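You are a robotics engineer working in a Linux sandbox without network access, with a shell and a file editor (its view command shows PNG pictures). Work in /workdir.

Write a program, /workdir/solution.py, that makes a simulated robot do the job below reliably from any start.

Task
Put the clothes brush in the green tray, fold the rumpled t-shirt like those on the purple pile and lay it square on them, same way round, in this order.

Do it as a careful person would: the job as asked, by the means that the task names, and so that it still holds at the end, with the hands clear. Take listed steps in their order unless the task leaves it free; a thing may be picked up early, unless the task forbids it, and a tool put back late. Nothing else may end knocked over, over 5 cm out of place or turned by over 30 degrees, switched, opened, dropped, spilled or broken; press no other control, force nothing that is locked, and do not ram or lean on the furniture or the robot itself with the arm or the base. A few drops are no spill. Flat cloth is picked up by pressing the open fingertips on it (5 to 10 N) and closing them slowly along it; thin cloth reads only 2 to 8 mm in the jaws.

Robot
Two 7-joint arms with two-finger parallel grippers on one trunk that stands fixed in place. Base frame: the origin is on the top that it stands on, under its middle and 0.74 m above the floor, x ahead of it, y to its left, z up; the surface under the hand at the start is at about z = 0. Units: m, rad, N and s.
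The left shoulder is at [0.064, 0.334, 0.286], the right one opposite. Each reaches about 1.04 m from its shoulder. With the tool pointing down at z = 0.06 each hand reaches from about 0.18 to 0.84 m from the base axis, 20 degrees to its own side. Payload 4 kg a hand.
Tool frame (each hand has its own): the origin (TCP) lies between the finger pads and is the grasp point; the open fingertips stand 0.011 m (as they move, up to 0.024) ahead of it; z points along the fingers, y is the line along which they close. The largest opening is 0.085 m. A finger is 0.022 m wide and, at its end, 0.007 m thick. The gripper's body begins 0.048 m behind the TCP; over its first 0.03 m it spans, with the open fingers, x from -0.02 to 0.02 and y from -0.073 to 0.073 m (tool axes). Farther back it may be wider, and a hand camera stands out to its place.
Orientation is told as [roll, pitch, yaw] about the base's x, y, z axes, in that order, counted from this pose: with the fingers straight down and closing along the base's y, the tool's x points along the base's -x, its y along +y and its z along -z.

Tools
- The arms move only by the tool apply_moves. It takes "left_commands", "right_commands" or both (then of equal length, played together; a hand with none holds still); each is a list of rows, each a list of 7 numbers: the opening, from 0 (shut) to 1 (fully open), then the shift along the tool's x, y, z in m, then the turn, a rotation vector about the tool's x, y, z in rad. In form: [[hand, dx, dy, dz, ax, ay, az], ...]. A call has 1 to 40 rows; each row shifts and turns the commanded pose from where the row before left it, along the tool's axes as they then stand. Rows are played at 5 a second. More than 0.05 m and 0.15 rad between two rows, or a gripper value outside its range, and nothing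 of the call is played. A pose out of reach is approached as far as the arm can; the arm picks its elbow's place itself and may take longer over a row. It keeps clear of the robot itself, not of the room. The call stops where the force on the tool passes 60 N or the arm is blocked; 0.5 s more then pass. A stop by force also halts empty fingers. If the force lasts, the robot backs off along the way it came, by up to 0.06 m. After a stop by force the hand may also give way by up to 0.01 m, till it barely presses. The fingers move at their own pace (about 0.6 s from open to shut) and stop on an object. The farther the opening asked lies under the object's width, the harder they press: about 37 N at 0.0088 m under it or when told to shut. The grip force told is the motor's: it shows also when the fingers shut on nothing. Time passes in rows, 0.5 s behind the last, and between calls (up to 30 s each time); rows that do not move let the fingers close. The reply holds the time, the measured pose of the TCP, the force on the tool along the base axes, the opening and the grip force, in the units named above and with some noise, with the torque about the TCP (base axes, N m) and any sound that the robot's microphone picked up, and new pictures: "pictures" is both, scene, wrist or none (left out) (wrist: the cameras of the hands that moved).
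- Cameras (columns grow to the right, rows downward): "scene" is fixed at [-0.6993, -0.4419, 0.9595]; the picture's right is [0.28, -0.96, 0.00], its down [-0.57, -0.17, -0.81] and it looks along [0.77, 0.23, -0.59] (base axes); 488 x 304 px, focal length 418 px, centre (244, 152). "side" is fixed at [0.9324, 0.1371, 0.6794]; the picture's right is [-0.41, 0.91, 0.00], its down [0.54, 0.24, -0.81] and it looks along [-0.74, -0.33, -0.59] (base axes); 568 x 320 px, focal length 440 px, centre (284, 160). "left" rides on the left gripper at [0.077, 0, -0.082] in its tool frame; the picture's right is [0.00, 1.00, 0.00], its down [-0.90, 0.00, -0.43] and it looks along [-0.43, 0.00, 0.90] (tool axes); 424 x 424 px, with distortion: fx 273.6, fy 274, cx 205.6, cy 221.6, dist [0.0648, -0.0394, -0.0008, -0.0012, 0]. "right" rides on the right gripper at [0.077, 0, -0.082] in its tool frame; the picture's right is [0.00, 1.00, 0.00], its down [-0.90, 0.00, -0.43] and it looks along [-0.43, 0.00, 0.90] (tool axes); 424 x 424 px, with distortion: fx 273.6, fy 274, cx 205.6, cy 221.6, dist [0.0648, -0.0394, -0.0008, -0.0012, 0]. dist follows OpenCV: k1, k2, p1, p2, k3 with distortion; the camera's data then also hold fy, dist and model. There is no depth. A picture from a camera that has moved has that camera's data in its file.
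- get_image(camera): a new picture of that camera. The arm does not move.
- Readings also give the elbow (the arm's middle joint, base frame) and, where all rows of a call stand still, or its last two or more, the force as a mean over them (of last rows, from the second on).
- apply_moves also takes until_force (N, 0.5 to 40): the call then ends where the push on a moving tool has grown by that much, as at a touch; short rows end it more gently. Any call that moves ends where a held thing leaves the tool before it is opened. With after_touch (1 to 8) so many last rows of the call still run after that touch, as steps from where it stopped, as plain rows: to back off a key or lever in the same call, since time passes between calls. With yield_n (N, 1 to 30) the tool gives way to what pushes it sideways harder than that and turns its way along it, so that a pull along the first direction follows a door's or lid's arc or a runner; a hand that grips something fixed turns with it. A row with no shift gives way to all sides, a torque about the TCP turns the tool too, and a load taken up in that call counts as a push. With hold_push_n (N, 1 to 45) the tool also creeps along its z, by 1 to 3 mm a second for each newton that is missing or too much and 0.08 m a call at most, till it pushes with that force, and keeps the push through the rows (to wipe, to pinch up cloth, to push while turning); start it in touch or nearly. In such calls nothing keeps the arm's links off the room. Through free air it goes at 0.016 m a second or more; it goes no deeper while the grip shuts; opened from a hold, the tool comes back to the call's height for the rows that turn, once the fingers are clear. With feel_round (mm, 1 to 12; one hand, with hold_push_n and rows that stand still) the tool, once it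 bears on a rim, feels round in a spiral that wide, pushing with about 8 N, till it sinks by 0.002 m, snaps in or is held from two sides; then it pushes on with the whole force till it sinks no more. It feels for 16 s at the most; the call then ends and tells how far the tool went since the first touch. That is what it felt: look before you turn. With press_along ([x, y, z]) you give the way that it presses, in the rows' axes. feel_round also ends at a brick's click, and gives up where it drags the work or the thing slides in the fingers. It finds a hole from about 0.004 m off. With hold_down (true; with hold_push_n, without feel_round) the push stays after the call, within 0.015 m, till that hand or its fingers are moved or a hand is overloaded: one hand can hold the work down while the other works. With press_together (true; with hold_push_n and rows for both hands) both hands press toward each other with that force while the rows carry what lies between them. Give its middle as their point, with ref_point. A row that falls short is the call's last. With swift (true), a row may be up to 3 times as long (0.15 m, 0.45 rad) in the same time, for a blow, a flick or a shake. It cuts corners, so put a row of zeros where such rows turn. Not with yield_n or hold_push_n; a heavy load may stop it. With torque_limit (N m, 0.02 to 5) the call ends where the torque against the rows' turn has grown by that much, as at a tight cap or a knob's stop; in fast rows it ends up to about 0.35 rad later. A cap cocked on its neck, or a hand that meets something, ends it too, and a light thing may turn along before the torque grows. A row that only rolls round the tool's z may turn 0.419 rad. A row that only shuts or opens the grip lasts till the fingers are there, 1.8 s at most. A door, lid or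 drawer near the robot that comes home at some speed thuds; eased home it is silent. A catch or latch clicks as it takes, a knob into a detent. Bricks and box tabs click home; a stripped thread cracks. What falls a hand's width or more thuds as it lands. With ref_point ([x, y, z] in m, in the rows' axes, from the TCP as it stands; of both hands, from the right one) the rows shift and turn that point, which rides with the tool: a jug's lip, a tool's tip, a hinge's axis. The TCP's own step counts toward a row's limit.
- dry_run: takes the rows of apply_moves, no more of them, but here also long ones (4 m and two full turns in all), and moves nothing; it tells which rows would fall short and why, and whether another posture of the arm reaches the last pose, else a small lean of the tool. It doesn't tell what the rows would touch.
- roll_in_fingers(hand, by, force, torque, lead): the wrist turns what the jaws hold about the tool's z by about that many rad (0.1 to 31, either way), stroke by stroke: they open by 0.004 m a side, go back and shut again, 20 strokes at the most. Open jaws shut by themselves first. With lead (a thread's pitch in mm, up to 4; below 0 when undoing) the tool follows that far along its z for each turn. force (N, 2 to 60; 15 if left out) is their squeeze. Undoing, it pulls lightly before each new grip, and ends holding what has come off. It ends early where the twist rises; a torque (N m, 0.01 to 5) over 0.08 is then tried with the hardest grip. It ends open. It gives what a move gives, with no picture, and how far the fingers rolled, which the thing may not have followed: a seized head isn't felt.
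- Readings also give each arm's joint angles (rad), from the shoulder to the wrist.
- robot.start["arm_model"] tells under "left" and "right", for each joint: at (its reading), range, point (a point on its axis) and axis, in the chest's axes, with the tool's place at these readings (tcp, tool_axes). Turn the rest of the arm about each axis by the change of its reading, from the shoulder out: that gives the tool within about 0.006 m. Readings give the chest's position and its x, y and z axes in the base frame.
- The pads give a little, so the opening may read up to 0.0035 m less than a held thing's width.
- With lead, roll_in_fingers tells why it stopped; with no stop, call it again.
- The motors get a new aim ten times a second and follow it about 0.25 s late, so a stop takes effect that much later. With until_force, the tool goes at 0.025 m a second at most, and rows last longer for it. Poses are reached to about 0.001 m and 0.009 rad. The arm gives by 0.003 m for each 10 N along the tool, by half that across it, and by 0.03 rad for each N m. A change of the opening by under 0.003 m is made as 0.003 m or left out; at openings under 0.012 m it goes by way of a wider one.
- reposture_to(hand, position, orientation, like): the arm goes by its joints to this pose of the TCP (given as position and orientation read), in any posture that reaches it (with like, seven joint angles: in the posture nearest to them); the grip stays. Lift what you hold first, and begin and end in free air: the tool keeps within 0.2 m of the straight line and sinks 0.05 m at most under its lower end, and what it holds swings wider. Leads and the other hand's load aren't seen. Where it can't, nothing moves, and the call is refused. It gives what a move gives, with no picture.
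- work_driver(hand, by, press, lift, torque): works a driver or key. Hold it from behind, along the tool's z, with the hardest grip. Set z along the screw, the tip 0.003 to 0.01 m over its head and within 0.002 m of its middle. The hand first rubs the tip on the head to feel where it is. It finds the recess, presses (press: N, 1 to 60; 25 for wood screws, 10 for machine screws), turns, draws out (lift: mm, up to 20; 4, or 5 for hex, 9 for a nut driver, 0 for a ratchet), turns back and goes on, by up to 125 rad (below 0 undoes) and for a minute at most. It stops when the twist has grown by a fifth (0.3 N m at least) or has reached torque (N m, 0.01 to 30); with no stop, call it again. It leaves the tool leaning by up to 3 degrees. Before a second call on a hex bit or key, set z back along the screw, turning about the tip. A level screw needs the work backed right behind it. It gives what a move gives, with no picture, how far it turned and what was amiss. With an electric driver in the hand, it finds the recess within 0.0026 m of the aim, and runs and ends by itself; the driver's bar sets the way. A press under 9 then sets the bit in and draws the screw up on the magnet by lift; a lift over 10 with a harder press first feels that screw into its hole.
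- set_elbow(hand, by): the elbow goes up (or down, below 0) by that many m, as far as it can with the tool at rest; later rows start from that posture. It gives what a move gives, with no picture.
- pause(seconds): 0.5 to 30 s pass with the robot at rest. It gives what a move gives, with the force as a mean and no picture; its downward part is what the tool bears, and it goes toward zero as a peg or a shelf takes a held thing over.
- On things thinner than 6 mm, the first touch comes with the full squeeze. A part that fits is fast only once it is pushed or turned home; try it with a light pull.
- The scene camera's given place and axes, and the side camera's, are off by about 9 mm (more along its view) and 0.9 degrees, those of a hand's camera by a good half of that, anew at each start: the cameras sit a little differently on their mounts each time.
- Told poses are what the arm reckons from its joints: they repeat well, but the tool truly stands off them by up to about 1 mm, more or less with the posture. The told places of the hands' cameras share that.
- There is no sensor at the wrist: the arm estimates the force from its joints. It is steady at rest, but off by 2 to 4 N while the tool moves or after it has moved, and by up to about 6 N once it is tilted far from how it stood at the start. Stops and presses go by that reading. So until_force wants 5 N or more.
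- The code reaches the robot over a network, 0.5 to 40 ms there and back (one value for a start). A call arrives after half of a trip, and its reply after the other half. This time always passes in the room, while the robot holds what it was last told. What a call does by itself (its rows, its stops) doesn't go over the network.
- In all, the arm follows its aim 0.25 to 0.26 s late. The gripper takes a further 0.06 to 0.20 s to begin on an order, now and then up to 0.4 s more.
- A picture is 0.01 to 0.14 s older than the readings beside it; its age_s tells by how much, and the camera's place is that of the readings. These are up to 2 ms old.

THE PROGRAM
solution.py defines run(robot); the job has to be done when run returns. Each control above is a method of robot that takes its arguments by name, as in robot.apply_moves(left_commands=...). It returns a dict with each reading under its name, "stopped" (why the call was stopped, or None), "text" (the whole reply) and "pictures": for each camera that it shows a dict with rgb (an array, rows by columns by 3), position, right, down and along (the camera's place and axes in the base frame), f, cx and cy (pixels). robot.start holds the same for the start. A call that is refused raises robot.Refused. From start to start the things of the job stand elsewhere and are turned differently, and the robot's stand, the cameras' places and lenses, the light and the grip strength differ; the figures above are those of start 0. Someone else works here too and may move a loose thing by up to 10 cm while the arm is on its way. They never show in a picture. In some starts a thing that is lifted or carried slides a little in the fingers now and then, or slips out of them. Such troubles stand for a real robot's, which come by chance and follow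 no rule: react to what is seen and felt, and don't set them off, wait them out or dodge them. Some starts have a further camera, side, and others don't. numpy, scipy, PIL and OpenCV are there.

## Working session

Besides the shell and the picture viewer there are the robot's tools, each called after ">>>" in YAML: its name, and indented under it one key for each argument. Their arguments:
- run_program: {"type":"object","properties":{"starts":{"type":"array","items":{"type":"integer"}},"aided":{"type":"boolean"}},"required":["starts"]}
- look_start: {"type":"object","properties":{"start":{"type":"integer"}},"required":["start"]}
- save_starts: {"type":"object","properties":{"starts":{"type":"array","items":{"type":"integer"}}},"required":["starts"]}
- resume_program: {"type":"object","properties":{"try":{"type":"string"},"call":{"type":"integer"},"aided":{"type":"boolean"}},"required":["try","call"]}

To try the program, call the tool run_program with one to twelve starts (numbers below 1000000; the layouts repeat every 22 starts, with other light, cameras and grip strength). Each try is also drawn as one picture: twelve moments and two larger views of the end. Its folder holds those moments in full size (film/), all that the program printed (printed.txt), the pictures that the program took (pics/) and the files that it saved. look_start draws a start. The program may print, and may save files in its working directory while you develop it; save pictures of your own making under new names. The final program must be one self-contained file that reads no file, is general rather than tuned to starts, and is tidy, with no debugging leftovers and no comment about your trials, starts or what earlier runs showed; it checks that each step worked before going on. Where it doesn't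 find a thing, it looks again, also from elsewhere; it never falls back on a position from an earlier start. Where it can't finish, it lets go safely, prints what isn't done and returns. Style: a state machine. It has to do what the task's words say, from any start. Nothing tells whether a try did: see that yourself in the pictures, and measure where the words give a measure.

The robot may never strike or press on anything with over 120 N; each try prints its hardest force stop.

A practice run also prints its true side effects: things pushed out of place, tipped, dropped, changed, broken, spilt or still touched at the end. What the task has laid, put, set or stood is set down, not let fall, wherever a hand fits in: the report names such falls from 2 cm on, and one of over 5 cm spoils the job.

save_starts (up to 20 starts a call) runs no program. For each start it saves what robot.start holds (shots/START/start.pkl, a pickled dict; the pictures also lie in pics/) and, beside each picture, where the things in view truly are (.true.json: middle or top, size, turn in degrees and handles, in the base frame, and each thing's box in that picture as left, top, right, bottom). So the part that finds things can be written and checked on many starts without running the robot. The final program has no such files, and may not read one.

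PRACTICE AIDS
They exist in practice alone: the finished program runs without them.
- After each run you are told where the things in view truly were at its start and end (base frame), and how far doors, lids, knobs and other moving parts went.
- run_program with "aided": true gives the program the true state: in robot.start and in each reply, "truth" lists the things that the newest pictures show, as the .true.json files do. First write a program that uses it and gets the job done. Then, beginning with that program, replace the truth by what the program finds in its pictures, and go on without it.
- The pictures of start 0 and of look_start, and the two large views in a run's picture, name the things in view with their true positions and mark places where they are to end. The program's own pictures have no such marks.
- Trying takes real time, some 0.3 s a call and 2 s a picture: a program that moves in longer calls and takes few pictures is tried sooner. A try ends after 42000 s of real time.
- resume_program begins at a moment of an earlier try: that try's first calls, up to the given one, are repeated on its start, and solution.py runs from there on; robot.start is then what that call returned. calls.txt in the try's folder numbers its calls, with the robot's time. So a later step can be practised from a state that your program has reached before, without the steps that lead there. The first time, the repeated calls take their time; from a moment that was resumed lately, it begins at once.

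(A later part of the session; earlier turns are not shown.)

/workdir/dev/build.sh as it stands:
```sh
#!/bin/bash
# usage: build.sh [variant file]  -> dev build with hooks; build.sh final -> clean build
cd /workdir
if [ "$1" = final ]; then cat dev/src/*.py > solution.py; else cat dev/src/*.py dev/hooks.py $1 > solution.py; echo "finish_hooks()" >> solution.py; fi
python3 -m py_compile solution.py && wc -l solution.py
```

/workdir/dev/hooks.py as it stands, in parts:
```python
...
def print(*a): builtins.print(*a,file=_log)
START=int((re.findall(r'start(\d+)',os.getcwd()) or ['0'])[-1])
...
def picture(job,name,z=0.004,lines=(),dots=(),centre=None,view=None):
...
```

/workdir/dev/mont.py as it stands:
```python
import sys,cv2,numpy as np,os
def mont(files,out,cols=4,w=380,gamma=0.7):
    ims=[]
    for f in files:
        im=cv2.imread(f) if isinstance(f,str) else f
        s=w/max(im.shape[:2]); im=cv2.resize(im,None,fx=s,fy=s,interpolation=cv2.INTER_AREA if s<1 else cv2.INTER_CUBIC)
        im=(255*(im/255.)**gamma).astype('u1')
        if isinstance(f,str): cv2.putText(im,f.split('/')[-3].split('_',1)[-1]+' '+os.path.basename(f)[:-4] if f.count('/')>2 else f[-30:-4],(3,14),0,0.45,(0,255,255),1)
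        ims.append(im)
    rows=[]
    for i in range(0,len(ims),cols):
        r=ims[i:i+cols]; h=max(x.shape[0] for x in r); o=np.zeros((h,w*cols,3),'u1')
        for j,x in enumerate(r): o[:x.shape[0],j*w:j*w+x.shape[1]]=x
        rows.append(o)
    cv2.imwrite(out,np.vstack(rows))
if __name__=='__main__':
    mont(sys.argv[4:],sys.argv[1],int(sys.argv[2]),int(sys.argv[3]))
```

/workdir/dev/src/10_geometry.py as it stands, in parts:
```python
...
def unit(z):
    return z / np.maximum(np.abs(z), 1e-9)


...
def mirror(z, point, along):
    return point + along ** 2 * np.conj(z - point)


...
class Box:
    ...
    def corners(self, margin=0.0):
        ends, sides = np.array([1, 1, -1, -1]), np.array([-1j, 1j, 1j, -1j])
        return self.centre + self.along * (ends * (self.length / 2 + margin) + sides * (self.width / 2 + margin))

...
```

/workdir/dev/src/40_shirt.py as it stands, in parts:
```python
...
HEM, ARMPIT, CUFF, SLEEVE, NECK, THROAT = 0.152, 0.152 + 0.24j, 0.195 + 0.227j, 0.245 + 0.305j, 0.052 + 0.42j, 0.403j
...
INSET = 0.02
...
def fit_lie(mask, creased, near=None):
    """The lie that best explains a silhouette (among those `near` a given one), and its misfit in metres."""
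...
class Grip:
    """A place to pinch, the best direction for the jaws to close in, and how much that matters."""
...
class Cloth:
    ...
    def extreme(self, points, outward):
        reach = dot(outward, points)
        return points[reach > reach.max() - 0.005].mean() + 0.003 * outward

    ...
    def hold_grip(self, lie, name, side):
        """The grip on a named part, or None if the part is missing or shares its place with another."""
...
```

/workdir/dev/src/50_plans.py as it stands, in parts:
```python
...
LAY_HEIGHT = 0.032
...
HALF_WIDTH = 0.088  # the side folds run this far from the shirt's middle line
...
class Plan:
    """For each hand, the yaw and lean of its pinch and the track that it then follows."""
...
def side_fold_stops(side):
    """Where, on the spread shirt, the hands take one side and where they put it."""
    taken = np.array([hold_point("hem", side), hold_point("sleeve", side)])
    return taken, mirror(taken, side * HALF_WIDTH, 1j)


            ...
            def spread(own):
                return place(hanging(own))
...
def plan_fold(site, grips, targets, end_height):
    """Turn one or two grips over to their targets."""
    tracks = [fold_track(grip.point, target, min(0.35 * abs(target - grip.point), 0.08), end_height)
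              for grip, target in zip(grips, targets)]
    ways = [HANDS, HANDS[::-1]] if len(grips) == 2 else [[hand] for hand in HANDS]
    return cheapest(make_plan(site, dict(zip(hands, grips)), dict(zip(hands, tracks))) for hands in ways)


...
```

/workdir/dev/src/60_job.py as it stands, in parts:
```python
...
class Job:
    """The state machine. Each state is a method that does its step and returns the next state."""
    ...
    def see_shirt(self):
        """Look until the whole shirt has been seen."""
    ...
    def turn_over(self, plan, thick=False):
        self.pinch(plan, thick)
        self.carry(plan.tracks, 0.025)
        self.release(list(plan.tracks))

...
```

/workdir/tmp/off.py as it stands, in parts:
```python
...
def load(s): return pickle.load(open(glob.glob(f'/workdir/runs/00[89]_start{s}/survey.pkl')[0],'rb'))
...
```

```bash
cd /workdir && cat > dev/v10.py <<'E'
Job.MAX_PINCHES=11
if START%22 in (4,10,16,20,19):
    def side_plan(self, side):
        grips = [self.cloth.hold_grip(self.lie, name, side) for name in ("hem", "sleeve")]
        if not all(grips): return Plan()
        self.singles=[plan_fold(self.site,[g],[mirror(g.point, self.lie.spread(side * HALF_WIDTH), 1j * self.lie.turn)],LAY_HEIGHT) for g in grips]
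        return Plan(sum(p.cost for p in self.singles))
    Job.side_plan=side_plan
    def fold_side(self):
        side = min(self.sides_to_fold, key=lambda side: self.side_plan(side).cost)
        self.side_plan(side); self.pinches-=1
        self.turn_over(self.singles[1]); cloth=self.see_shirt()
        tip=cloth.extreme(cloth.points[np.abs(cloth.points-self.lie.spread(side*HEM))<0.08],self.lie.turn*unit(side-0.5j))
        g=Grip(tip-INSET*self.lie.turn*unit(side-1j),1j*self.lie.turn*unit(side-1j)); tgt=self.lie.spread(side_fold_stops(side)[1][0])
        self.turn_over(plan_fold(self.site,[g],[tgt],LAY_HEIGHT))
        self.sides_to_fold.remove(side)
        cloth = self.see_shirt()
        if not self.sides_to_fold: return self.fold_half
        aim = replace(self.lie, crease=self.lie.spread(side * HALF_WIDTH), ridge=1j * side * self.lie.turn)
        self.lie, misfit = fit_lie(cloth.mask, creased=True, near=aim)
        return self.fold_side
    Job.fold_side=fold_side
_cs=Job.check_stack
def check_stack(self):
    r=_cs(self); picture(self,'end',z=0.075,centre=self.site.pile.centre,lines=[(np.append(self.site.pile.corners(),self.site.pile.corners()[0]),(0,255,0))]); return r
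Job.check_stack=check_stack
E
dev/build.sh dev/v10.py && (for s in 4 17 19 8; do echo $s; done | xargs -P2 -I{} python3 dev/mock.py {} 2>&1 | cut -c1-420)
```

```text
1686 solution.py
4 t194 bad 0 D14.4 D5.2 O0.4 S2.5 S1.4 F0.0 F0.0 F0.1 F0.0 H0.0 T0.2 | [] Done. neck 0.092 0.002
17 t175 bad 0 D14.4 D7.2 O1.3 S2.3 S3.6 F0.2 F0.4 H0.0 T0.3 | [] Done. neck -0.022 0.104
8 t150 bad 0 D14.3 D7.3 O0.9 S4.5 F0.6 F1.4 H0.0 T0.0 | [] Done. neck 0.090 -0.000
19 t242 bad 0 D14.4 D7.1 O0.7 S3.5 S4.9 S3.2 S5.0 S3.2 S5.0 S3.2 S5.0 S3.2 | ['check_brush: the brush is not in the tray', 'Not done: fold the t-shirt; lay it on the pile'] Not done: fold the t neck 0.150 0.367
```

>>> run_program:
  starts: [66,70,74,75,76,81,82,84,86,87,80,83]

```text
start 66: the program ran to its end; ended at 282 s after 294 calls; force stops 0; side effects: none; picture: runs/010_start66/film.png
truly, at the start (base frame, m): clothes brush middle [0.286, -0.508, 0.079], turned -95.0 degrees; green tray top [0.266, 0.164, 0.004], turned -102.0 degrees; small t-shirt middle [0.141, -0.14, 0.026], its own corners (two of the hem, then the upper outer ends) [[0.159, -0.145, 0.001], [0.122, -0.09, 0.001], [0.098, -0.055, 0.005], [0.211, -0.21, 0.001]], the middle of its top edge [0.134, -0.025, 0.001], 24% lying open; folded school t-shirt middle [0.279, -0.516, 0.052], turned -106.0 degrees; folded school t-shirt middle [0.279, -0.527, 0.031], turned -105.0 degrees; folded school t-shirt middle [0.286, -0.521, 0.01], turned -108.0 degrees; green tray middle [0.266, 0.164, 0.013], turned -102.0 degrees
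truly, at the end (base frame, m): clothes brush middle [0.268, 0.164, 0.025], turned -102.0 degrees; green tray top [0.266, 0.164, 0.004], turned -102.0 degrees; small t-shirt middle [0.141, -0.14, 0.026], its own corners (two of the hem, then the upper outer ends) [[0.159, -0.145, 0.001], [0.122, -0.09, 0.001], [0.098, -0.055, 0.005], [0.211, -0.21, 0.001]], the middle of its top edge [0.134, -0.025, 0.001], 24% lying open; folded school t-shirt middle [0.279, -0.516, 0.052], turned -106.0 degrees; folded school t-shirt middle [0.279, -0.527, 0.031], turned -105.0 degrees

start 70: the program ran to its end; ended at 318 s after 156 calls; force stops 0; side effects: none; picture: runs/010_start70/film.png
truly, at the start (base frame, m): clothes brush middle [0.664, 0.391, 0.079], turned 36.0 degrees; green tray top [0.207, -0.101, 0.004], turned 48.0 degrees; small t-shirt middle [0.432, 0.203, 0.026], its own corners (two of the hem, then the upper outer ends) [[0.429, 0.221, 0.001], [0.394, 0.165, 0.001], [0.372, 0.129, 0.005], [0.467, 0.295, 0.001]], the middle of its top edge [0.33, 0.15, 0.001], 24% lying open; folded school t-shirt middle [0.674, 0.391, 0.052], turned 25.0 degrees; green tray middle [0.207, -0.101, 0.013], turned 48.0 degrees; folded school t-shirt middle [0.68, 0.396, 0.031], turned 26.0 degrees; folded school t-shirt middle [0.671, 0.397, 0.01], turned 23.0 degrees
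truly, at the end (base frame, m): clothes brush middle [0.209, -0.103, 0.021], turned 48.0 degrees; green tray top [0.207, -0.101, 0.004], turned 48.0 degrees; small t-shirt middle [0.661, 0.382, 0.085], its own corners (two of the hem, then the upper outer ends) [[0.604, 0.451, 0.064], [0.725, 0.454, 0.064], [0.625, 0.404, 0.103], [0.637, 0.434, 0.082]], the middle of its top edge [0.617, 0.477, 0.064], 21% lying open

start 74: the program ran to its end; ended at 365 s after 190 calls; force stops 0; side effects: none; picture: runs/010_start74/film.png
truly, at the start (base frame, m): clothes brush middle [0.527, 0.424, 0.079], turned 27.0 degrees; green tray top [0.171, -0.115, 0.004], turned 54.0 degrees; small t-shirt middle [0.395, 0.218, 0.026], its own corners (two of the hem, then the upper outer ends) [[0.394, 0.237, 0.001], [0.355, 0.183, 0.001], [0.331, 0.148, 0.005], [0.436, 0.308, 0.001]], the middle of its top edge [0.29, 0.171, 0.001], 24% lying open; folded school t-shirt middle [0.537, 0.422, 0.052], turned 15.0 degrees; folded school t-shirt middle [0.541, 0.423, 0.031], turned 16.0 degrees; folded school t-shirt middle [0.534, 0.427, 0.01], turned 14.0 degrees; green tray middle [0.171, -0.115, 0.013], turned 54.0 degrees
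truly, at the end (base frame, m): clothes brush middle [0.163, -0.111, 0.021], turned -124.0 degrees; green tray top [0.162, -0.113, 0.004], turned 55.0 degrees; small t-shirt middle [0.368, 0.171, 0.005], its own corners (two of the hem, then the upper outer ends) [[0.412, -0.098, 0.012], [0.156, 0.057, 0.025], [0.274, 0.309, 0.001], [0.55, 0.199, 0.001]], the middle of its top edge [0.45, 0.333, 0.013], 87% lying open

start 75: the program ran to its end; ended at 339 s after 165 calls; force stops 0; side effects: none; picture: runs/010_start75/film.png
truly, at the start (base frame, m): clothes brush middle [0.57, 0.369, 0.079], turned 64.0 degrees; green tray top [0.219, -0.15, 0.004], turned 42.0 degrees; small t-shirt middle [0.418, 0.246, 0.026], its own corners (two of the hem, then the upper outer ends) [[0.413, 0.264, 0.001], [0.388, 0.202, 0.001], [0.373, 0.163, 0.005], [0.434, 0.343, 0.001]], the middle of its top edge [0.328, 0.175, 0.001], 24% lying open; green tray middle [0.219, -0.15, 0.013], turned 42.0 degrees
truly, at the end (base frame, m): clothes brush middle [0.223, -0.148, 0.021], turned 42.0 degrees; green tray top [0.219, -0.15, 0.004], turned 42.0 degrees; small t-shirt middle [0.242, 0.107, 0.016], its own corners (two of the hem, then the upper outer ends) [[0.206, 0.16, 0.001], [0.063, 0.28, 0.005], [0.101, 0.087, 0.005], [0.45, -0.027, 0.001]], the middle of its top edge [0.35, 0.045, 0.002], 35% lying open

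start 76: the program ran to its end; ended at 439 s after 182 calls; force stops 0; side effects: none; picture: runs/010_start76/film.png
truly, at the start (base frame, m): clothes brush middle [0.185, -0.535, 0.079], turned -64.0 degrees; green tray top [0.238, 0.073, 0.004], turned -50.0 degrees; small t-shirt middle [0.182, -0.176, 0.026], its own corners (two of the hem, then the upper outer ends) [[0.2, -0.182, 0.001], [0.164, -0.125, 0.001], [0.142, -0.09, 0.005], [0.249, -0.248, 0.001]], the middle of its top edge [0.179, -0.061, 0.001], 24% lying open; folded school t-shirt middle [0.183, -0.544, 0.052], turned -76.0 degrees; folded school t-shirt middle [0.19, -0.547, 0.031], turned -75.0 degrees; folded school t-shirt middle [0.194, -0.538, 0.01], turned -78.0 degrees; green tray middle [0.238, 0.073, 0.013], turned -50.0 degrees
truly, at the end (base frame, m): clothes brush middle [0.239, 0.082, 0.021], turned -51.0 degrees; green tray top [0.238, 0.073, 0.004], turned -50.0 degrees; small t-shirt middle [0.372, -0.122, 0.006], its own corners (two of the hem, then the upper outer ends) [[0.281, -0.363, 0.002], [0.176, -0.102, 0.012], [0.348, 0.026, 0.001], [0.492, -0.225, 0.015]], the middle of its top edge [0.526, -0.002, 0.002], 79% lying open; folded school t-shirt middle [0.183, -0.544, 0.052], turned -76.0 degrees; folded school t-shirt middle [0.19, -0.547, 0.031], turned -75.0 degrees

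start 81: the program ran to its end; ended at 345 s after 169 calls; force stops 0; side effects: none; picture: runs/010_start81/film.png
truly, at the start (base frame, m): clothes brush middle [0.678, 0.387, 0.079], turned 50.0 degrees; green tray top [0.209, -0.172, 0.004], turned 51.0 degrees; small t-shirt middle [0.348, 0.197, 0.026], its own corners (two of the hem, then the upper outer ends) [[0.342, 0.215, 0.001], [0.316, 0.154, 0.001], [0.299, 0.115, 0.005], [0.368, 0.294, 0.001]], the middle of its top edge [0.255, 0.129, 0.001], 24% lying open; folded school t-shirt middle [0.687, 0.389, 0.052], turned 38.0 degrees; folded school t-shirt middle [0.694, 0.399, 0.031], turned 39.0 degrees; green tray middle [0.209, -0.172, 0.013], turned 51.0 degrees; folded school t-shirt middle [0.688, 0.401, 0.01], turned 36.0 degrees
truly, at the end (base frame, m): clothes brush middle [0.212, -0.171, 0.021], turned 51.0 degrees; green tray top [0.209, -0.172, 0.004], turned 51.0 degrees; small t-shirt middle [0.333, 0.234, 0.007], its own corners (two of the hem, then the upper outer ends) [[0.161, 0.005, 0.01], [0.411, 0.083, 0.002], [0.446, 0.427, 0.005], [0.44, 0.159, 0.001]], the middle of its top edge [0.356, 0.401, 0.002], 56% lying open

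start 82: the program ran to its end; ended at 372 s after 180 calls; force stops 0; side effects: none; picture: runs/010_start82/film.png
truly, at the start (base frame, m): clothes brush middle [0.235, -0.526, 0.079], turned -68.0 degrees; green tray top [0.192, 0.122, 0.004], turned -123.0 degrees; small t-shirt middle [0.142, -0.143, 0.026], its own corners (two of the hem, then the upper outer ends) [[0.159, -0.15, 0.001], [0.13, -0.09, 0.001], [0.111, -0.053, 0.005], [0.202, -0.221, 0.001]], the middle of its top edge [0.15, -0.028, 0.001], 24% lying open; folded school t-shirt middle [0.232, -0.536, 0.052], turned -79.0 degrees; folded school t-shirt middle [0.239, -0.536, 0.031], turned -78.0 degrees; folded school t-shirt middle [0.243, -0.529, 0.01], turned -81.0 degrees
truly, at the end (base frame, m): clothes brush middle [0.143, 0.059, 0.021], turned -119.0 degrees; green tray top [0.157, 0.094, 0.004], turned -117.0 degrees; small t-shirt middle [0.486, -0.182, 0.014], its own corners (two of the hem, then the upper outer ends) [[0.447, -0.048, 0.001], [0.47, -0.054, 0.008], [0.421, -0.226, 0.037], [0.543, -0.105, 0.015]], the middle of its top edge [0.516, -0.326, 0.013], 34% lying open; folded school t-shirt middle [0.232, -0.536, 0.052], turned -79.0 degrees; folded school t-shirt middle [0.239, -0.537, 0.031], turned -78.0 degrees

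start 84: the program ran to its end; ended at 492 s after 292 calls; force stops 0; side effects: none; picture: runs/010_start84/film.png
truly, at the start (base frame, m): clothes brush middle [0.282, -0.409, 0.079], turned -111.0 degrees; green tray top [0.203, 0.131, 0.004], turned -58.0 degrees; small t-shirt middle [0.192, -0.116, 0.026], its own corners (two of the hem, then the upper outer ends) [[0.206, -0.128, 0.001], [0.196, -0.062, 0.001], [0.189, -0.021, 0.005], [0.225, -0.209, 0.001]], the middle of its top edge [0.235, -0.009, 0.001], 24% lying open; folded school t-shirt middle [0.273, -0.414, 0.052], turned -123.0 degrees; folded school t-shirt middle [0.27, -0.418, 0.031], turned -122.0 degrees; folded school t-shirt middle [0.278, -0.416, 0.01], turned -125.0 degrees
truly, at the end (base frame, m): clothes brush middle [0.199, 0.129, 0.021], turned -57.0 degrees; green tray top [0.203, 0.131, 0.004], turned -58.0 degrees; small t-shirt middle [0.375, -0.077, 0.005], its own corners (two of the hem, then the upper outer ends) [[0.384, 0.186, 0.014], [0.619, 0.016, 0.002], [0.521, -0.291, 0.003], [0.184, -0.053, 0.002]], the middle of its top edge [0.272, -0.234, 0.002], 91% lying open; folded school t-shirt middle [0.273, -0.414, 0.052], turned -123.0 degrees

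start 86: the program ran to its end; ended at 317 s after 159 calls; force stops 0; side effects: none; picture: runs/010_start86/film.png
truly, at the start (base frame, m): clothes brush middle [0.221, -0.482, 0.079], turned -74.0 degrees; green tray top [0.204, 0.148, 0.004], turned -102.0 degrees; small t-shirt middle [0.185, -0.098, 0.026], its own corners (two of the hem, then the upper outer ends) [[0.202, -0.105, 0.001], [0.17, -0.047, 0.001], [0.149, -0.01, 0.005], [0.249, -0.174, 0.001]], the middle of its top edge [0.188, 0.017, 0.001], 24% lying open; folded school t-shirt middle [0.218, -0.491, 0.052], turned -86.0 degrees; folded school t-shirt middle [0.224, -0.494, 0.031], turned -85.0 degrees; folded school t-shirt middle [0.229, -0.489, 0.01], turned -88.0 degrees
truly, at the end (base frame, m): clothes brush middle [0.206, 0.15, 0.021], turned 78.0 degrees; green tray top [0.204, 0.148, 0.004], turned -102.0 degrees; small t-shirt middle [0.396, -0.038, 0.017], its own corners (two of the hem, then the upper outer ends) [[0.275, -0.204, 0.009], [0.228, -0.138, 0.016], [0.472, 0.037, 0.021], [0.463, -0.006, 0.001]], the middle of its top edge [0.502, 0.067, 0.001], 27% lying open; folded school t-shirt middle [0.218, -0.491, 0.052], turned -86.0 degrees; folded school t-shirt middle [0.224, -0.494, 0.031], turned -85.0 degrees

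start 87: the program ran to its end; ended at 420 s after 173 calls; force stops 0; side effects: none; picture: runs/010_start87/film.png
truly, at the start (base frame, m): clothes brush middle [0.506, 0.49, 0.079], turned 63.0 degrees; green tray top [0.136, -0.151, 0.004], turned 66.0 degrees; small t-shirt middle [0.375, 0.237, 0.026], its own corners (two of the hem, then the upper outer ends) [[0.367, 0.254, 0.001], [0.351, 0.189, 0.001], [0.342, 0.148, 0.005], [0.38, 0.336, 0.001]], the middle of its top edge [0.295, 0.155, 0.001], 24% lying open; folded school t-shirt middle [0.514, 0.494, 0.052], turned 51.0 degrees; folded school t-shirt middle [0.511, 0.499, 0.031], turned 52.0 degrees; folded school t-shirt middle [0.504, 0.499, 0.01], turned 50.0 degrees; green tray middle [0.136, -0.151, 0.013], turned 66.0 degrees
truly, at the end (base frame, m): clothes brush middle [0.137, -0.15, 0.021], turned 68.0 degrees; green tray top [0.136, -0.151, 0.004], turned 66.0 degrees; small t-shirt middle [0.311, 0.238, 0.005], its own corners (two of the hem, then the upper outer ends) [[0.358, 0.195, 0.002], [0.088, 0.11, 0.004], [0.216, 0.395, 0.02], [0.579, 0.218, 0.003]], the middle of its top edge [0.386, 0.401, 0.002], 75% lying open

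start 80: the program ran to its end; ended at 419 s after 185 calls; force stops 0; side effects: none; picture: runs/010_start80/film.png
truly, at the start (base frame, m): clothes brush middle [0.505, 0.391, 0.079], turned 38.0 degrees; green tray top [0.178, -0.1, 0.004], turned 35.0 degrees; small t-shirt middle [0.327, 0.144, 0.026], its own corners (two of the hem, then the upper outer ends) [[0.319, 0.162, 0.001], [0.302, 0.097, 0.001], [0.291, 0.056, 0.005], [0.333, 0.243, 0.001]], the middle of its top edge [0.245, 0.064, 0.001], 24% lying open; folded school t-shirt middle [0.515, 0.391, 0.052], turned 26.0 degrees; folded school t-shirt middle [0.522, 0.398, 0.031], turned 27.0 degrees; folded school t-shirt middle [0.513, 0.398, 0.01], turned 25.0 degrees; green tray middle [0.178, -0.1, 0.013], turned 35.0 degrees
truly, at the end (base frame, m): clothes brush middle [0.174, -0.097, 0.021], turned 35.0 degrees; green tray top [0.174, -0.1, 0.004], turned 34.0 degrees; small t-shirt middle [0.256, 0.043, 0.01], its own corners (two of the hem, then the upper outer ends) [[0.082, 0.239, 0.013], [0.357, 0.242, 0.002], [0.448, -0.062, 0.003], [0.209, 0.071, 0.022]], the middle of its top edge [0.338, -0.135, 0.021], 62% lying open

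start 83: the program ran to its end; ended at 215 s after 122 calls; force stops 0; side effects: none; picture: runs/010_start83/film.png
truly, at the start (base frame, m): clothes brush middle [0.559, 0.403, 0.079], turned 90.0 degrees; green tray top [0.171, -0.116, 0.004], turned 82.0 degrees; small t-shirt middle [0.335, 0.061, 0.026], its own corners (two of the hem, then the upper outer ends) [[0.329, 0.079, 0.001], [0.305, 0.017, 0.001], [0.29, -0.023, 0.005], [0.352, 0.158, 0.001]], the middle of its top edge [0.245, -0.01, 0.001], 24% lying open; folded school t-shirt middle [0.565, 0.411, 0.052], turned 78.0 degrees; folded school t-shirt middle [0.567, 0.42, 0.031], turned 79.0 degrees; folded school t-shirt middle [0.56, 0.416, 0.01], turned 77.0 degrees; green tray middle [0.171, -0.116, 0.013], turned 82.0 degrees
truly, at the end (base frame, m): clothes brush middle [0.178, -0.117, 0.021], turned 82.0 degrees; green tray top [0.171, -0.116, 0.004], turned 82.0 degrees; small t-shirt middle [0.313, 0.172, 0.006], its own corners (two of the hem, then the upper outer ends) [[0.571, 0.228, 0.002], [0.45, -0.062, 0.004], [0.126, 0.001, 0.01], [0.319, 0.38, 0.001]], the middle of its top edge [0.231, 0.2, 0.011], 84% lying open
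```

```bash
cd /workdir && cat > dev/seq.py <<'E'
import sys,glob,re
ab={'draw_out':'D','open_strip':'O','spread':'S','fold_side':'F','fold_half':'H','stack':'T','end':'E','adjust':'A'}
for d in sorted(glob.glob(f'/workdir/runs/{sys.argv[1]}_start*')):
    out=[]; sb=[]
    for l in open(d+'/log.txt'):
        w=l.split()
        if l.startswith('picture'): out.append(ab.get(w[2],w[2])+(w[3] if len(w)>3 else ''))
        elif l.startswith('  fit'): out.append('(%s)'%w[2].split('.')[0])
        elif re.match(r'[a-zA-Z_ ]+: ',l) and not l.startswith((' ','Not')):
            if l[:70].strip() not in sb: sb.append(l[:70].strip())
            out.append('!%d'%sb.index(l[:70].strip()))
    s=' '.join(out); s=re.sub(r'\(\d+\) \((\d+)\) ',r'[\1]',s); s=re.sub(r'\((\d+)\) ',r'(\1)',s)
    print(d.split('start')[1],s[:330],sb)
E
python3 dev/seq.py 010
```

```text
66 !0 !1 !0 !1 !2 !3 !3 !3 !3 !3 !3 !3 !3 !3 !3 !3 !3 ['place_brush: a pose was out of reach', 'letting go: a pose was out of reach', 'check_brush: the brush was not found', 'survey: the brush was not found']
70 [32]D14.0 [23]O0.4 [10]S3.3 [10]S2.0 [6]S1.9 (7)F0.0 F0.0 (6)F0.1 F0.0 H0.0 T0.1 E []
74 [33]D14.3 [24]O1.0 !0 !1 !2 !3 !3 !4 [35]D13.6 [32]O1.9 !5 [33]D10.1 [22]D4.3 [29]O2.5 !5 !6 [28]O2.3 [7]S6.8 !7 !1 [10]S9.5 [8]S3.7 [11]S3.6 ['open_strip: stopped in row 10 (left hand): the arm was blocked; the co', 'letting go: a pose was out of reach', 'inspect: stopped in row 11 (left hand): the arm was blocked (upper arm', 'inspect: stopped in row 2 (left hand): the arm was blocked (upper arm', 'inspect: stopped in row 2 (left hand): the arm was blocked; the comman', 'open_strip: a pose was out of reach', 'letting go: stopped in row 12 (left hand): the arm was blocked (upper', 'spread: a pose was out of reach']
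75 [33]D14.5 [27]D8.9 [29]D7.1 [29]D8.3 [24]D7.5 [25]D6.4 [21]O1.2 !0 !1 !2 !3 [30]O1.8 !0 !1 !4 !5 !5 !3 !5 !3 [31]O1.7 !6 [31]O1.7 !0 !1 !7 !5 !3 !8 ['open_strip: a pose was out of reach', 'letting go: a pose was out of reach', 'inspect: stopped in row 11 (left hand): the arm was blocked (upper arm', 'inspect: stopped in row 2 (left hand): the arm was blocked (upper arm', 'inspect: stopped in row 12 (left hand): the arm was blocked; the comma', 'inspect: stopped in row 2 (left hand): the arm was blocked; the comman', 'open_strip: stopped in row 2 (left hand): the arm was blocked (upper a', 'inspect: stopped in row 10 (left hand): the arm was blocked; the comma', 'The arms stay where they are: stopped in row 4 (left hand): the arm wa']
76 [31]D13.9 [30]O0.5 [6]S4.6 [4]S3.1 [11]S3.1 [11]S3.1 [10]S3.3 [9]S3.1 [9]S3.1 [9]S3.1 [11]S3.2 [11]S3.2 []
80 [31]D14.1 [25]D6.7 [26]D6.5 [25]O2.6 [18]D12.5 [29]O2.7 !0 !1 [25]O4.0 !0 !2 [29]O2.4 !0 !2 !3 !4 !5 !4 !4 !5 !5 !5 !4 !5 [23]D9.4 [32]D6.7 [22]O3.0 !6 ['open_strip: a pose was out of reach', 'inspect: stopped in row 10 (left hand): the arm was blocked (upper arm', 'letting go: a pose was out of reach', 'inspect: stopped in row 8 (left hand): the arm was blocked (upper arm', 'inspect: stopped in row 2 (left hand): the arm was blocked (upper arm', 'inspect: stopped in row 2 (left hand): the arm was blocked; the comman', 'inspect: stopped in row 11 (left hand): the arm was blocked (upper arm']
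81 [31]D14.1 [26]D7.1 [25]O0.1 [7]S1.1 [9]S2.0 (7)F0.6 (7)F0.9 H0.0 T0.2 !0 [38]D12.1 [33]D6.2 [26]O0.2 ['stack: stopped in row 17 (right hand): the held thing left the tool; t']
82 [31]D14.1 [30]D6.3 [27]O0.2 [5]S3.2 [13]S2.1 [8]S1.5 (9)S1.3 [9]S1.7 [11]D5.9 [24]D6.7 [24]O0.0 !0 !1 !1 [33]D11.0 ['open_strip: a pose was out of reach', 'inspect: a pose was out of reach']
83 [31]D14.0 [15]S4.0 [11]S5.6 (8)S1.7 [8]S3.7 !0 !1 !1 !1 !1 !1 !1 !1 !1 !1 !1 !1 !1 !1 !1 ['spread: a pose was out of reach', 'inspect: a pose was out of reach']
84 !0 !1 !0 !0 !1 !2 [31]D14.0 [31]O0.2 [4]S3.4 [15]D6.8 [26]D6.7 [22]O0.3 [4]S2.4 (9)S0.9 [7]S0.9 [14]S1.1 [9]S2.4 [7]S1.4 ['take_brush: the brush was not found', 'survey: the brush was not found', 'take_brush: there is no free way for the arms']
86 !0 !0 !1 [30]D13.9 [31]O0.5 [5]S3.5 [8]S1.5 [9]S1.5 [7]S2.0 !2 !3 !3 !3 !3 !3 !3 !3 !3 !3 !3 !3 !3 ['place_brush: a pose was out of reach', 'letting go: a pose was out of reach', 'spread: a pose was out of reach', 'inspect: a pose was out of reach']
87 [31]D14.1 [27]D8.1 [27]D7.4 [25]D7.4 [32]D8.1 [30]D7.9 [20]D6.5 [27]O0.4 [9]S3.4 [19]D6.7 [23]O0.3 [4]S3.4 []
```

```bash
cd /workdir && python3 dev/mont.py tmp/a.png 4 340 runs/010_start70/d_*.png && ls runs/010_start70 | head -40 | tr '\n' ' '
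```

```text
calls.txt d_01.png d_02.png d_03.png d_04.png d_05.png d_06.png d_07.png d_08.png d_09.png d_10.png d_11.png d_12.png film film.png log.txt m_01.pkl m_02.pkl m_03.pkl m_04.pkl m_05.pkl m_06.pkl m_07.pkl m_08.pkl m_09.pkl m_10.pkl m_11.pkl pics printed.txt solution.py 
```

View /workdir/tmp/a.png

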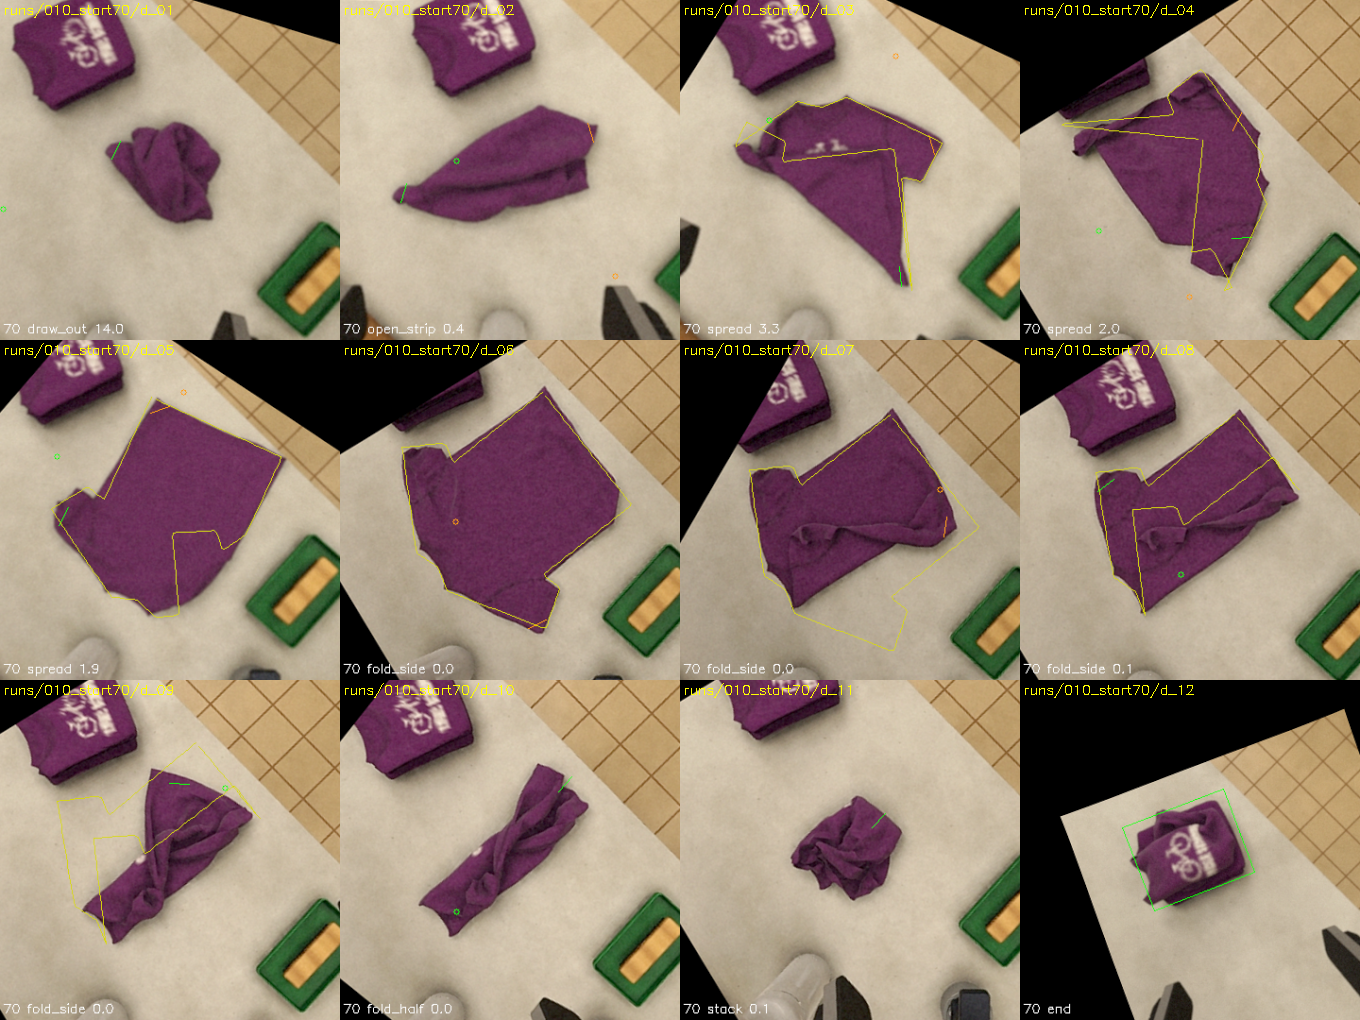

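```bash
cd /workdir && python3 dev/mont.py tmp/a.png 4 340 runs/010_start81/d_0[3-9].png runs/010_start81/d_10.png && grep -A32 "== stack" runs/010_start81/log.txt | cut -c1-210 | head -24
```

```text
== stack t 240.1
   t242.5 +2.4 r2 n4 swift l [0.598, 0.307, 0.45] F[3, 1, 2] w85.0  
      ! left joints allow a turn about the tool's z of: [3.665, -2.967]
  pile (0.688,0.382) 125 tray (0.212,-0.170)
  plan right (0.369,0.161) -> (0.756,0.286) yaw 2.65 lean 0.00 cost 0.24
picture 9 stack 0.2
   t246.7 +4.2 r3 n12 swift l [0.223, 0.582, 0.46] F[4, 2, 1] w85.0 r [0.372, 0.16, 0.134] F[-1, 1, 0] w42.5  
      ! left joints allow a turn about the tool's z of: [4.189, -2.967] | right joints allow a turn about the tool's z of: [5.411, -1.92]
   t248.7 +2.0 r20 n3 r [0.37, 0.162, 0.065] F[2, 0, 2] w42.5  
      ! right joints allow a turn about the tool's z of: [5.411, -1.92]
   t251.1 +2.4 r40 n2 until r [0.37, 0.163, 0.03] F[0, 0, 3] w42.5  stopped in row 2 (right hand): the force on the tool changed by as much as was asked; the commanded pose now lies on the row's line, as far al
      ! right joints allow a turn about the tool's z of: [5.411, -2.094] | stopped in row 2 (right hand): the force on the tool changed by as much as was asked; the commanded pose now lies on the row's line, as
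   t253.6 +2.5 r38 n5 r [0.369, 0.162, 0.032] F[1, 0, 1] w1.2  
      ! right joints allow a turn about the tool's z of: [5.411, -2.094]
   t257.4 +3.8 r45 n35 r [0.517, 0.383, 0.36] F[-2, 1, 0] w0.0 miss 365 stopped in row 17 (right hand): the held thing left the tool; the commanded pose is now the measured one
      ! right joints allow a turn about the tool's z of: [4.189, -2.443] | stopped in row 17 (right hand): the held thing left the tool; the commanded pose is now the measured one
stack: stopped in row 17 (right hand): the held thing left the tool; the commanded pose is now the measured one
   t258.6 +1.2 r14 n1 l [0.223, 0.582, 0.46] F[4, 2, 1] w60.5 r [0.517, 0.383, 0.361] F[-2, 1, 0] w60.5  
      ! left joints allow a turn about the tool's z of: [4.189, -2.967] | right joints allow a turn about the tool's z of: [4.189, -2.443]
== inspect t 258.6
   t262.6 +4.0 r6 n16 swift l [0.336, 0.288, 0.56] F[3, 2, 2] w85.0 r [0.22, -0.582, 0.459] F[2, -1, 1] w85.0  
      ! left joints allow a turn about the tool's z of: [3.665, -3.142] | right joints allow a turn about the tool's z of: [3.142, -4.189]
shirt area 0.0267 box 0.252 x 0.158 print 0.0014 views 1 (0.483,0.413)
  fit False 50.6
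```

View /workdir/tmp/a.png

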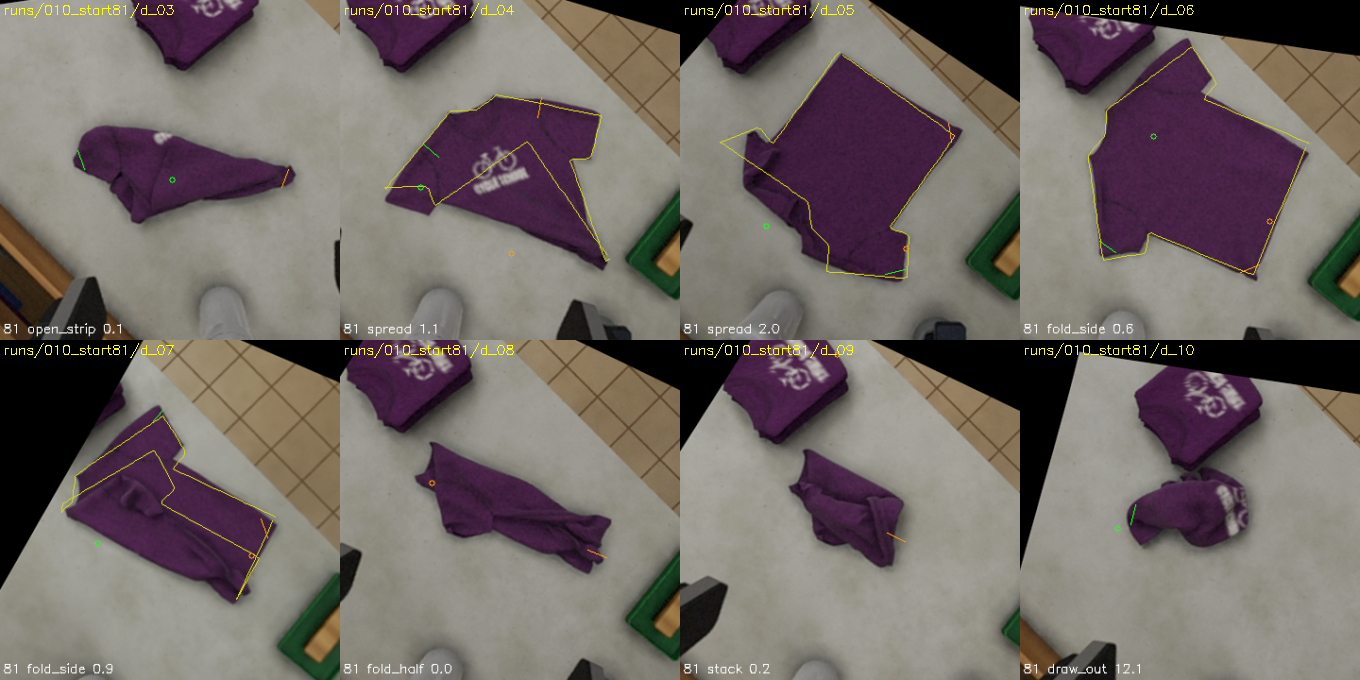

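```bash
cd /workdir && cat > dev/lg.sh <<'E'
#!/bin/bash
# lg.sh run start pattern before after
sed -E 's/! (left|right) joints allow[^|]*(\| )?/! /; s/! (left|right) joints allow[^|]*(\| )?/! /' /workdir/runs/$1_start$2/log.txt | grep -v '^ *! *$' | grep -m1 -B$4 -A$5 -E "$3" | sed -E 's/ F\[[^]]*\]//g; s/ r[0-9]+ / /' | cut -c1-${6:-330}
E
chmod +x dev/lg.sh; for s in 66 86; do dev/lg.sh 010 $s "out of reach" 5 0; echo; done; for s in 74 75 80 82 83; do dev/lg.sh 010 $s "^(open_strip|spread): " 7 0; echo; done
```

```text
   t25.6 +2.8 n2 until r [0.288, -0.509, 0.087] w72.0  
   t26.8 +1.2 n1 r [0.288, -0.509, 0.087] w41.6  
   t28.2 +1.4 n4 r [0.288, -0.509, 0.241] w41.6  
== place_brush t 28.2
   t31.7 +3.5 n10 swift r [0.428, -0.033, 0.25] w41.6 miss 257 
      ! right hand out of reach, approached as far as the arm can: row 8 (row 8: joint 1 at its end (1 is at the shoulder); short by 0.065 m and 0.017 rad) | right joints allow a turn about the tool's z of: [1.396, -4.712]

   t24.4 +2.1 n2 until r [0.223, -0.483, 0.088] w72.0  
   t26.0 +1.6 n1 r [0.223, -0.482, 0.088] w41.6  
   t28.1 +2.1 n4 r [0.223, -0.483, 0.24] w41.6  
== place_brush t 28.1
   t30.2 +2.1 n10 swift r [0.398, -0.108, 0.248] w41.6 miss 322 
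      ! right hand out of reach, approached as far as the arm can: row 7 (row 7: joint 1 at its end (1 is at the shoulder); short by 0.047 m and 0.14 rad) | right joints allow a turn about the tool's z of: [3.491, -2.618]

   t73.9 +2.3 n5 l [0.342, 0.286, 0.026] w42.4 r [0.358, -0.111, 0.025] w42.0  
   t76.7 +2.8 n5 l [0.342, 0.286, 0.028] w3.6 r [0.358, -0.11, 0.027] w4.0  
   t78.4 +1.7 n5 swift l [0.353, 0.287, 0.372] w3.6 r [0.369, -0.09, 0.37] w4.0  
   t81.0 +2.6 n5 until l [0.353, 0.328, 0.372] w3.6 r [0.37, -0.131, 0.371] w4.0  stopped in row 5 (right hand): the force on the tool changed by as much as was asked; the commanded pose now lies on the row's line, as far along as the tool got
      ! stopped in row 5 (right hand): the force on the tool changed by as much as was asked; the commanded pose now lies on the row's line, as far along as the tool got
   t83.4 +2.4 n19 swift l [-0.018, 0.21, 0.357] w3.6 r [0.243, -0.156, 0.357] w4.0 miss 511 stopped in row 10 (left hand): the arm was blocked; the commanded pose is now the measured one
      ! left hand out of reach, approached as far as the arm can: row 10 (row 10: the arm would meet the robot's body; short by 0.014 m and 0.017 rad) | left joints allow a turn about the tool's z of: [5.236, -3.142] | right joints allow a turn about the tool's z of: [3.665, -3.84] | the left upper arm leant on something, up to 
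open_strip: stopped in row 10 (left hand): the arm was blocked; the commanded pose is now the measured one

   t204.5 +3.1 n10 swift l [0.335, 0.456, 0.135] w41.7 r [0.308, 0.055, 0.132] w41.7  
   t206.1 +1.6 n5 l [0.335, 0.455, 0.027] w42.3 r [0.308, 0.056, 0.024] w42.0  
   t213.8 +7.7 n5 l [0.334, 0.455, 0.029] w7.5 r [0.308, 0.056, 0.026] w3.3  
   t215.5 +1.7 n5 swift l [0.342, 0.442, 0.369] w6.9 r [0.314, 0.061, 0.368] w3.3  
   t217.9 +2.4 n5 until l [0.344, 0.487, 0.369] w6.9 r [0.312, 0.017, 0.369] w3.3  
   t223.3 +5.4 n19 swift l [0.058, 0.235, 0.279] w6.3 r [0.407, -0.073, 0.25] w3.3 miss 399 
      ! left hand out of reach, approached as far as the arm can: row 12 (row 12: the arm would meet the robot's body; short by 0.041 m and 0.087 rad) | left joints allow a turn about the tool's z of: [0.0, -1.92] | right joints allow a turn about the tool's z of: [5.236, -1.92]
open_strip: a pose was out of reach

   t227.4 +3.7 n6 swift l [0.308, 0.535, 0.136] w42.0 r [0.239, 0.132, 0.131] w42.4  
   t229.0 +1.6 n5 l [0.308, 0.535, 0.027] w42.0 r [0.239, 0.133, 0.024] w42.8  
   t235.8 +6.8 n5 l [0.308, 0.534, 0.028] w2.4 r [0.24, 0.134, 0.027] w7.6  
   t238.1 +2.3 n5 swift l [0.29, 0.546, 0.372] w2.4 r [0.226, 0.163, 0.369] w4.3  
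   t240.4 +2.3 n5 until l [0.298, 0.59, 0.371] w2.4 r [0.22, 0.12, 0.369] w4.3  
   t246.3 +5.9 n19 swift l [0.087, 0.243, 0.037] w2.4 r [0.342, -0.154, 0.032] w4.3 miss 27 
      ! left hand out of reach, approached as far as the arm can: row 19 (row 19: the arm would meet the robot's body; short by 0.027 m and 0.175 rad) | left joints allow a turn about the tool's z of: [6.283, 0.0] | right joints allow a turn about the tool's z of: [3.665, -4.887]
open_strip: a pose was out of reach

  plan right (0.471,-0.375) -> (0.316,-0.224) yaw 7.81 lean 0.00 cost 0.01
picture 11 open_strip 0.0
   t318.7 +3.9 n8 swift l [0.447, 0.051, 0.133] w42.4 r [0.472, -0.376, 0.133] w41.6  
   t320.3 +1.6 n5 l [0.448, 0.052, 0.024] w42.8 r [0.472, -0.376, 0.024] w42.0  
   t327.4 +7.1 n5 l [0.447, 0.052, 0.026] w2.8 r [0.472, -0.376, 0.026] w2.8  
   t329.9 +2.5 n5 swift l [0.451, 0.044, 0.314] w2.8 r [0.475, -0.364, 0.37] w2.8 miss 56 
      ! left hand out of reach, approached as far as the arm can: row 5 (row 5: joint 1 at its end (1 is at the shoulder); short by 0.056 m and 0.0 rad) | left joints allow a turn about the tool's z of: [2.618, -3.316] | right joints allow a turn about the tool's z of: [5.585, -1.396]
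open_strip: a pose was out of reach

== spread t 162.3
  plan left (0.141,0.005) -> (0.168,-0.005) yaw 0.95 lean 0.00 cost 3.74
  plan right (0.445,-0.035) -> (0.464,-0.051) yaw 1.95 lean 0.00 cost 3.74
picture 5 spread 3.7
   t167.9 +5.6 n9 swift l [0.141, 0.006, 0.132] w42.5 r [0.443, -0.036, 0.134] w41.8  
   t169.3 +1.4 n5 l [0.141, 0.007, 0.04] w42.5 r [0.444, -0.037, 0.052] w41.8 miss 29 
      ! right hand out of reach, approached as far as the arm can: row 3 (row 3: joint 1 at its end (1 is at the shoulder); short by 0.01 m and 0.0 rad) | left joints allow a turn about the tool's z of: [6.283, -1.745] | right joints allow a turn about the tool's z of: [3.316, -2.618]
spread: a pose was out of reach
```

```bash
cd /workdir && head -5 runs/010_start83/calls.txt | cut -c1-200; python3 - <<'E'
import pickle,numpy as np
st=pickle.load(open('/workdir/shots/0/start.pkl','rb'))
for h in('left','right'):
    m=st['arm_model'][h]; J=m['joints'] if 'joints' in m else m
    print(h,[ (np.round(j['range'],2).tolist()) for j in J])
E
grep -h "leant" runs/010_start*/log.txt | sed -E 's/.*(the (left|right) [a-z ]*leant[^|]*).*/\1/' | cut -c1-150 | sort | uniq -c | sort -rn | head -5; grep -h "was blocked (" runs/010_start74/log.txt | head -1 | cut -c1-400;  grep -h -o "row [0-9]*: [a-z0-9 ']*" runs/010_start*/log.txt | sed 's/row [0-9]*: //' | sort | uniq -c
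```

```text
1 4.1 s apply_moves
2 4.1 s get_image
3 4.1 s get_image
4 6.0 s apply_moves
5 6.0 s get_image
      6 the left upper arm leant on something, up to 5 N 
      5 the left upper arm leant on something, up to 4 N 
      4 the left upper arm leant on something, up to 6 N 
      4 the left upper arm leant on something, up to 39 N 
      4 the left upper arm leant on something, up to 24 N 
   t93.1 +3.1 r67 n11 swift l [0.248, 0.54, 0.454] F[-1, 1, -2] w85.2 r [0.18, 0.001, 0.544] F[1, -2, 0] w85.2 miss 50 stopped in row 11 (left hand): the arm was blocked (upper arm on something outside); the commanded pose is now the measured one
     41 joint 1 at its end 
     15 the arm would meet the robot's bodyTraceback (most recent call last):
  File "<stdin>", line 5, in <module>
TypeError: string indices must be integers, not 'str'
```

```bash
cd /workdir && ls runs/010_start83/film && python3 dev/mont.py tmp/a.png 3 450 $(ls runs/010_start83/film/* | sed -n '3p;6p;9p') $(ls runs/010_start74/film/* | sed -n '3p;5p;8p')
```

```text
00_0s.png
01_13s.png
02_32s.png
03_46s.png
04_74s.png
05_87s.png
06_109s.png
07_122s.png
08_149s.png
09_168s.png
10_198s.png
11_215s.png
```

View /workdir/tmp/a.png

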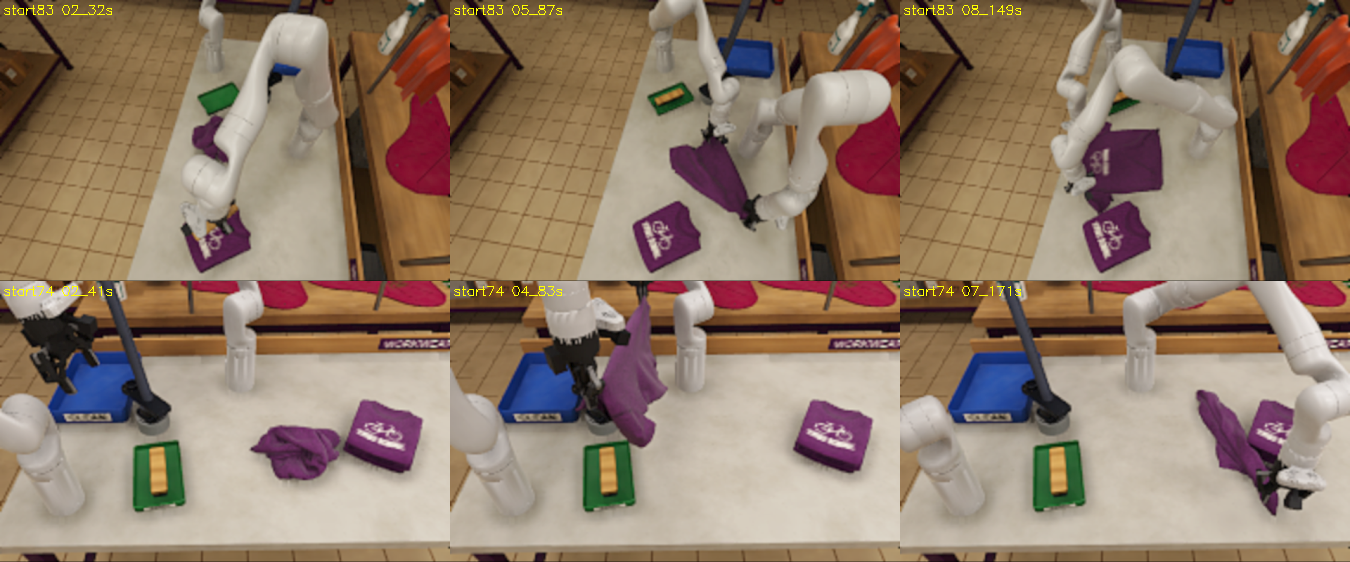

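```bash
cd /workdir && python3 - <<'E'
import pickle,numpy as np
st=pickle.load(open('/workdir/shots/0/start.pkl','rb'))
for h in('left','right'):
    m=st['arm_model'][h]
    for k,v in m.items():
        if isinstance(v,dict): print(h,k,np.round(v['range'],2),np.round(v['at'],2))
E
dev/lg.sh 010 74 "picture 2 " 3 0;  dev/lg.sh 010 75 "^open_strip: " 13 0 | grep plan; dev/lg.sh 010 80 "^open_strip: " 13 0 | grep plan
```

```text
== open_strip t 67.7
  plan left (0.341,0.288) -> (0.310,0.422) yaw 5.25 lean 0.15 cost 1.03
  plan right (0.357,-0.112) -> (0.546,0.098) yaw 7.09 lean 0.00 cost 1.03
picture 2 open_strip 1.0
  plan left (0.336,0.455) -> (0.303,0.433) yaw 5.03 lean 0.30 cost 1.20
  plan right (0.307,0.056) -> (0.585,0.151) yaw 7.16 lean 0.00 cost 1.20
  plan left (0.309,0.533) -> (0.084,0.201) yaw 0.17 lean 0.15 cost 2.72
  plan right (0.240,0.132) -> (0.324,-0.129) yaw -0.79 lean 0.00 cost 2.72
```

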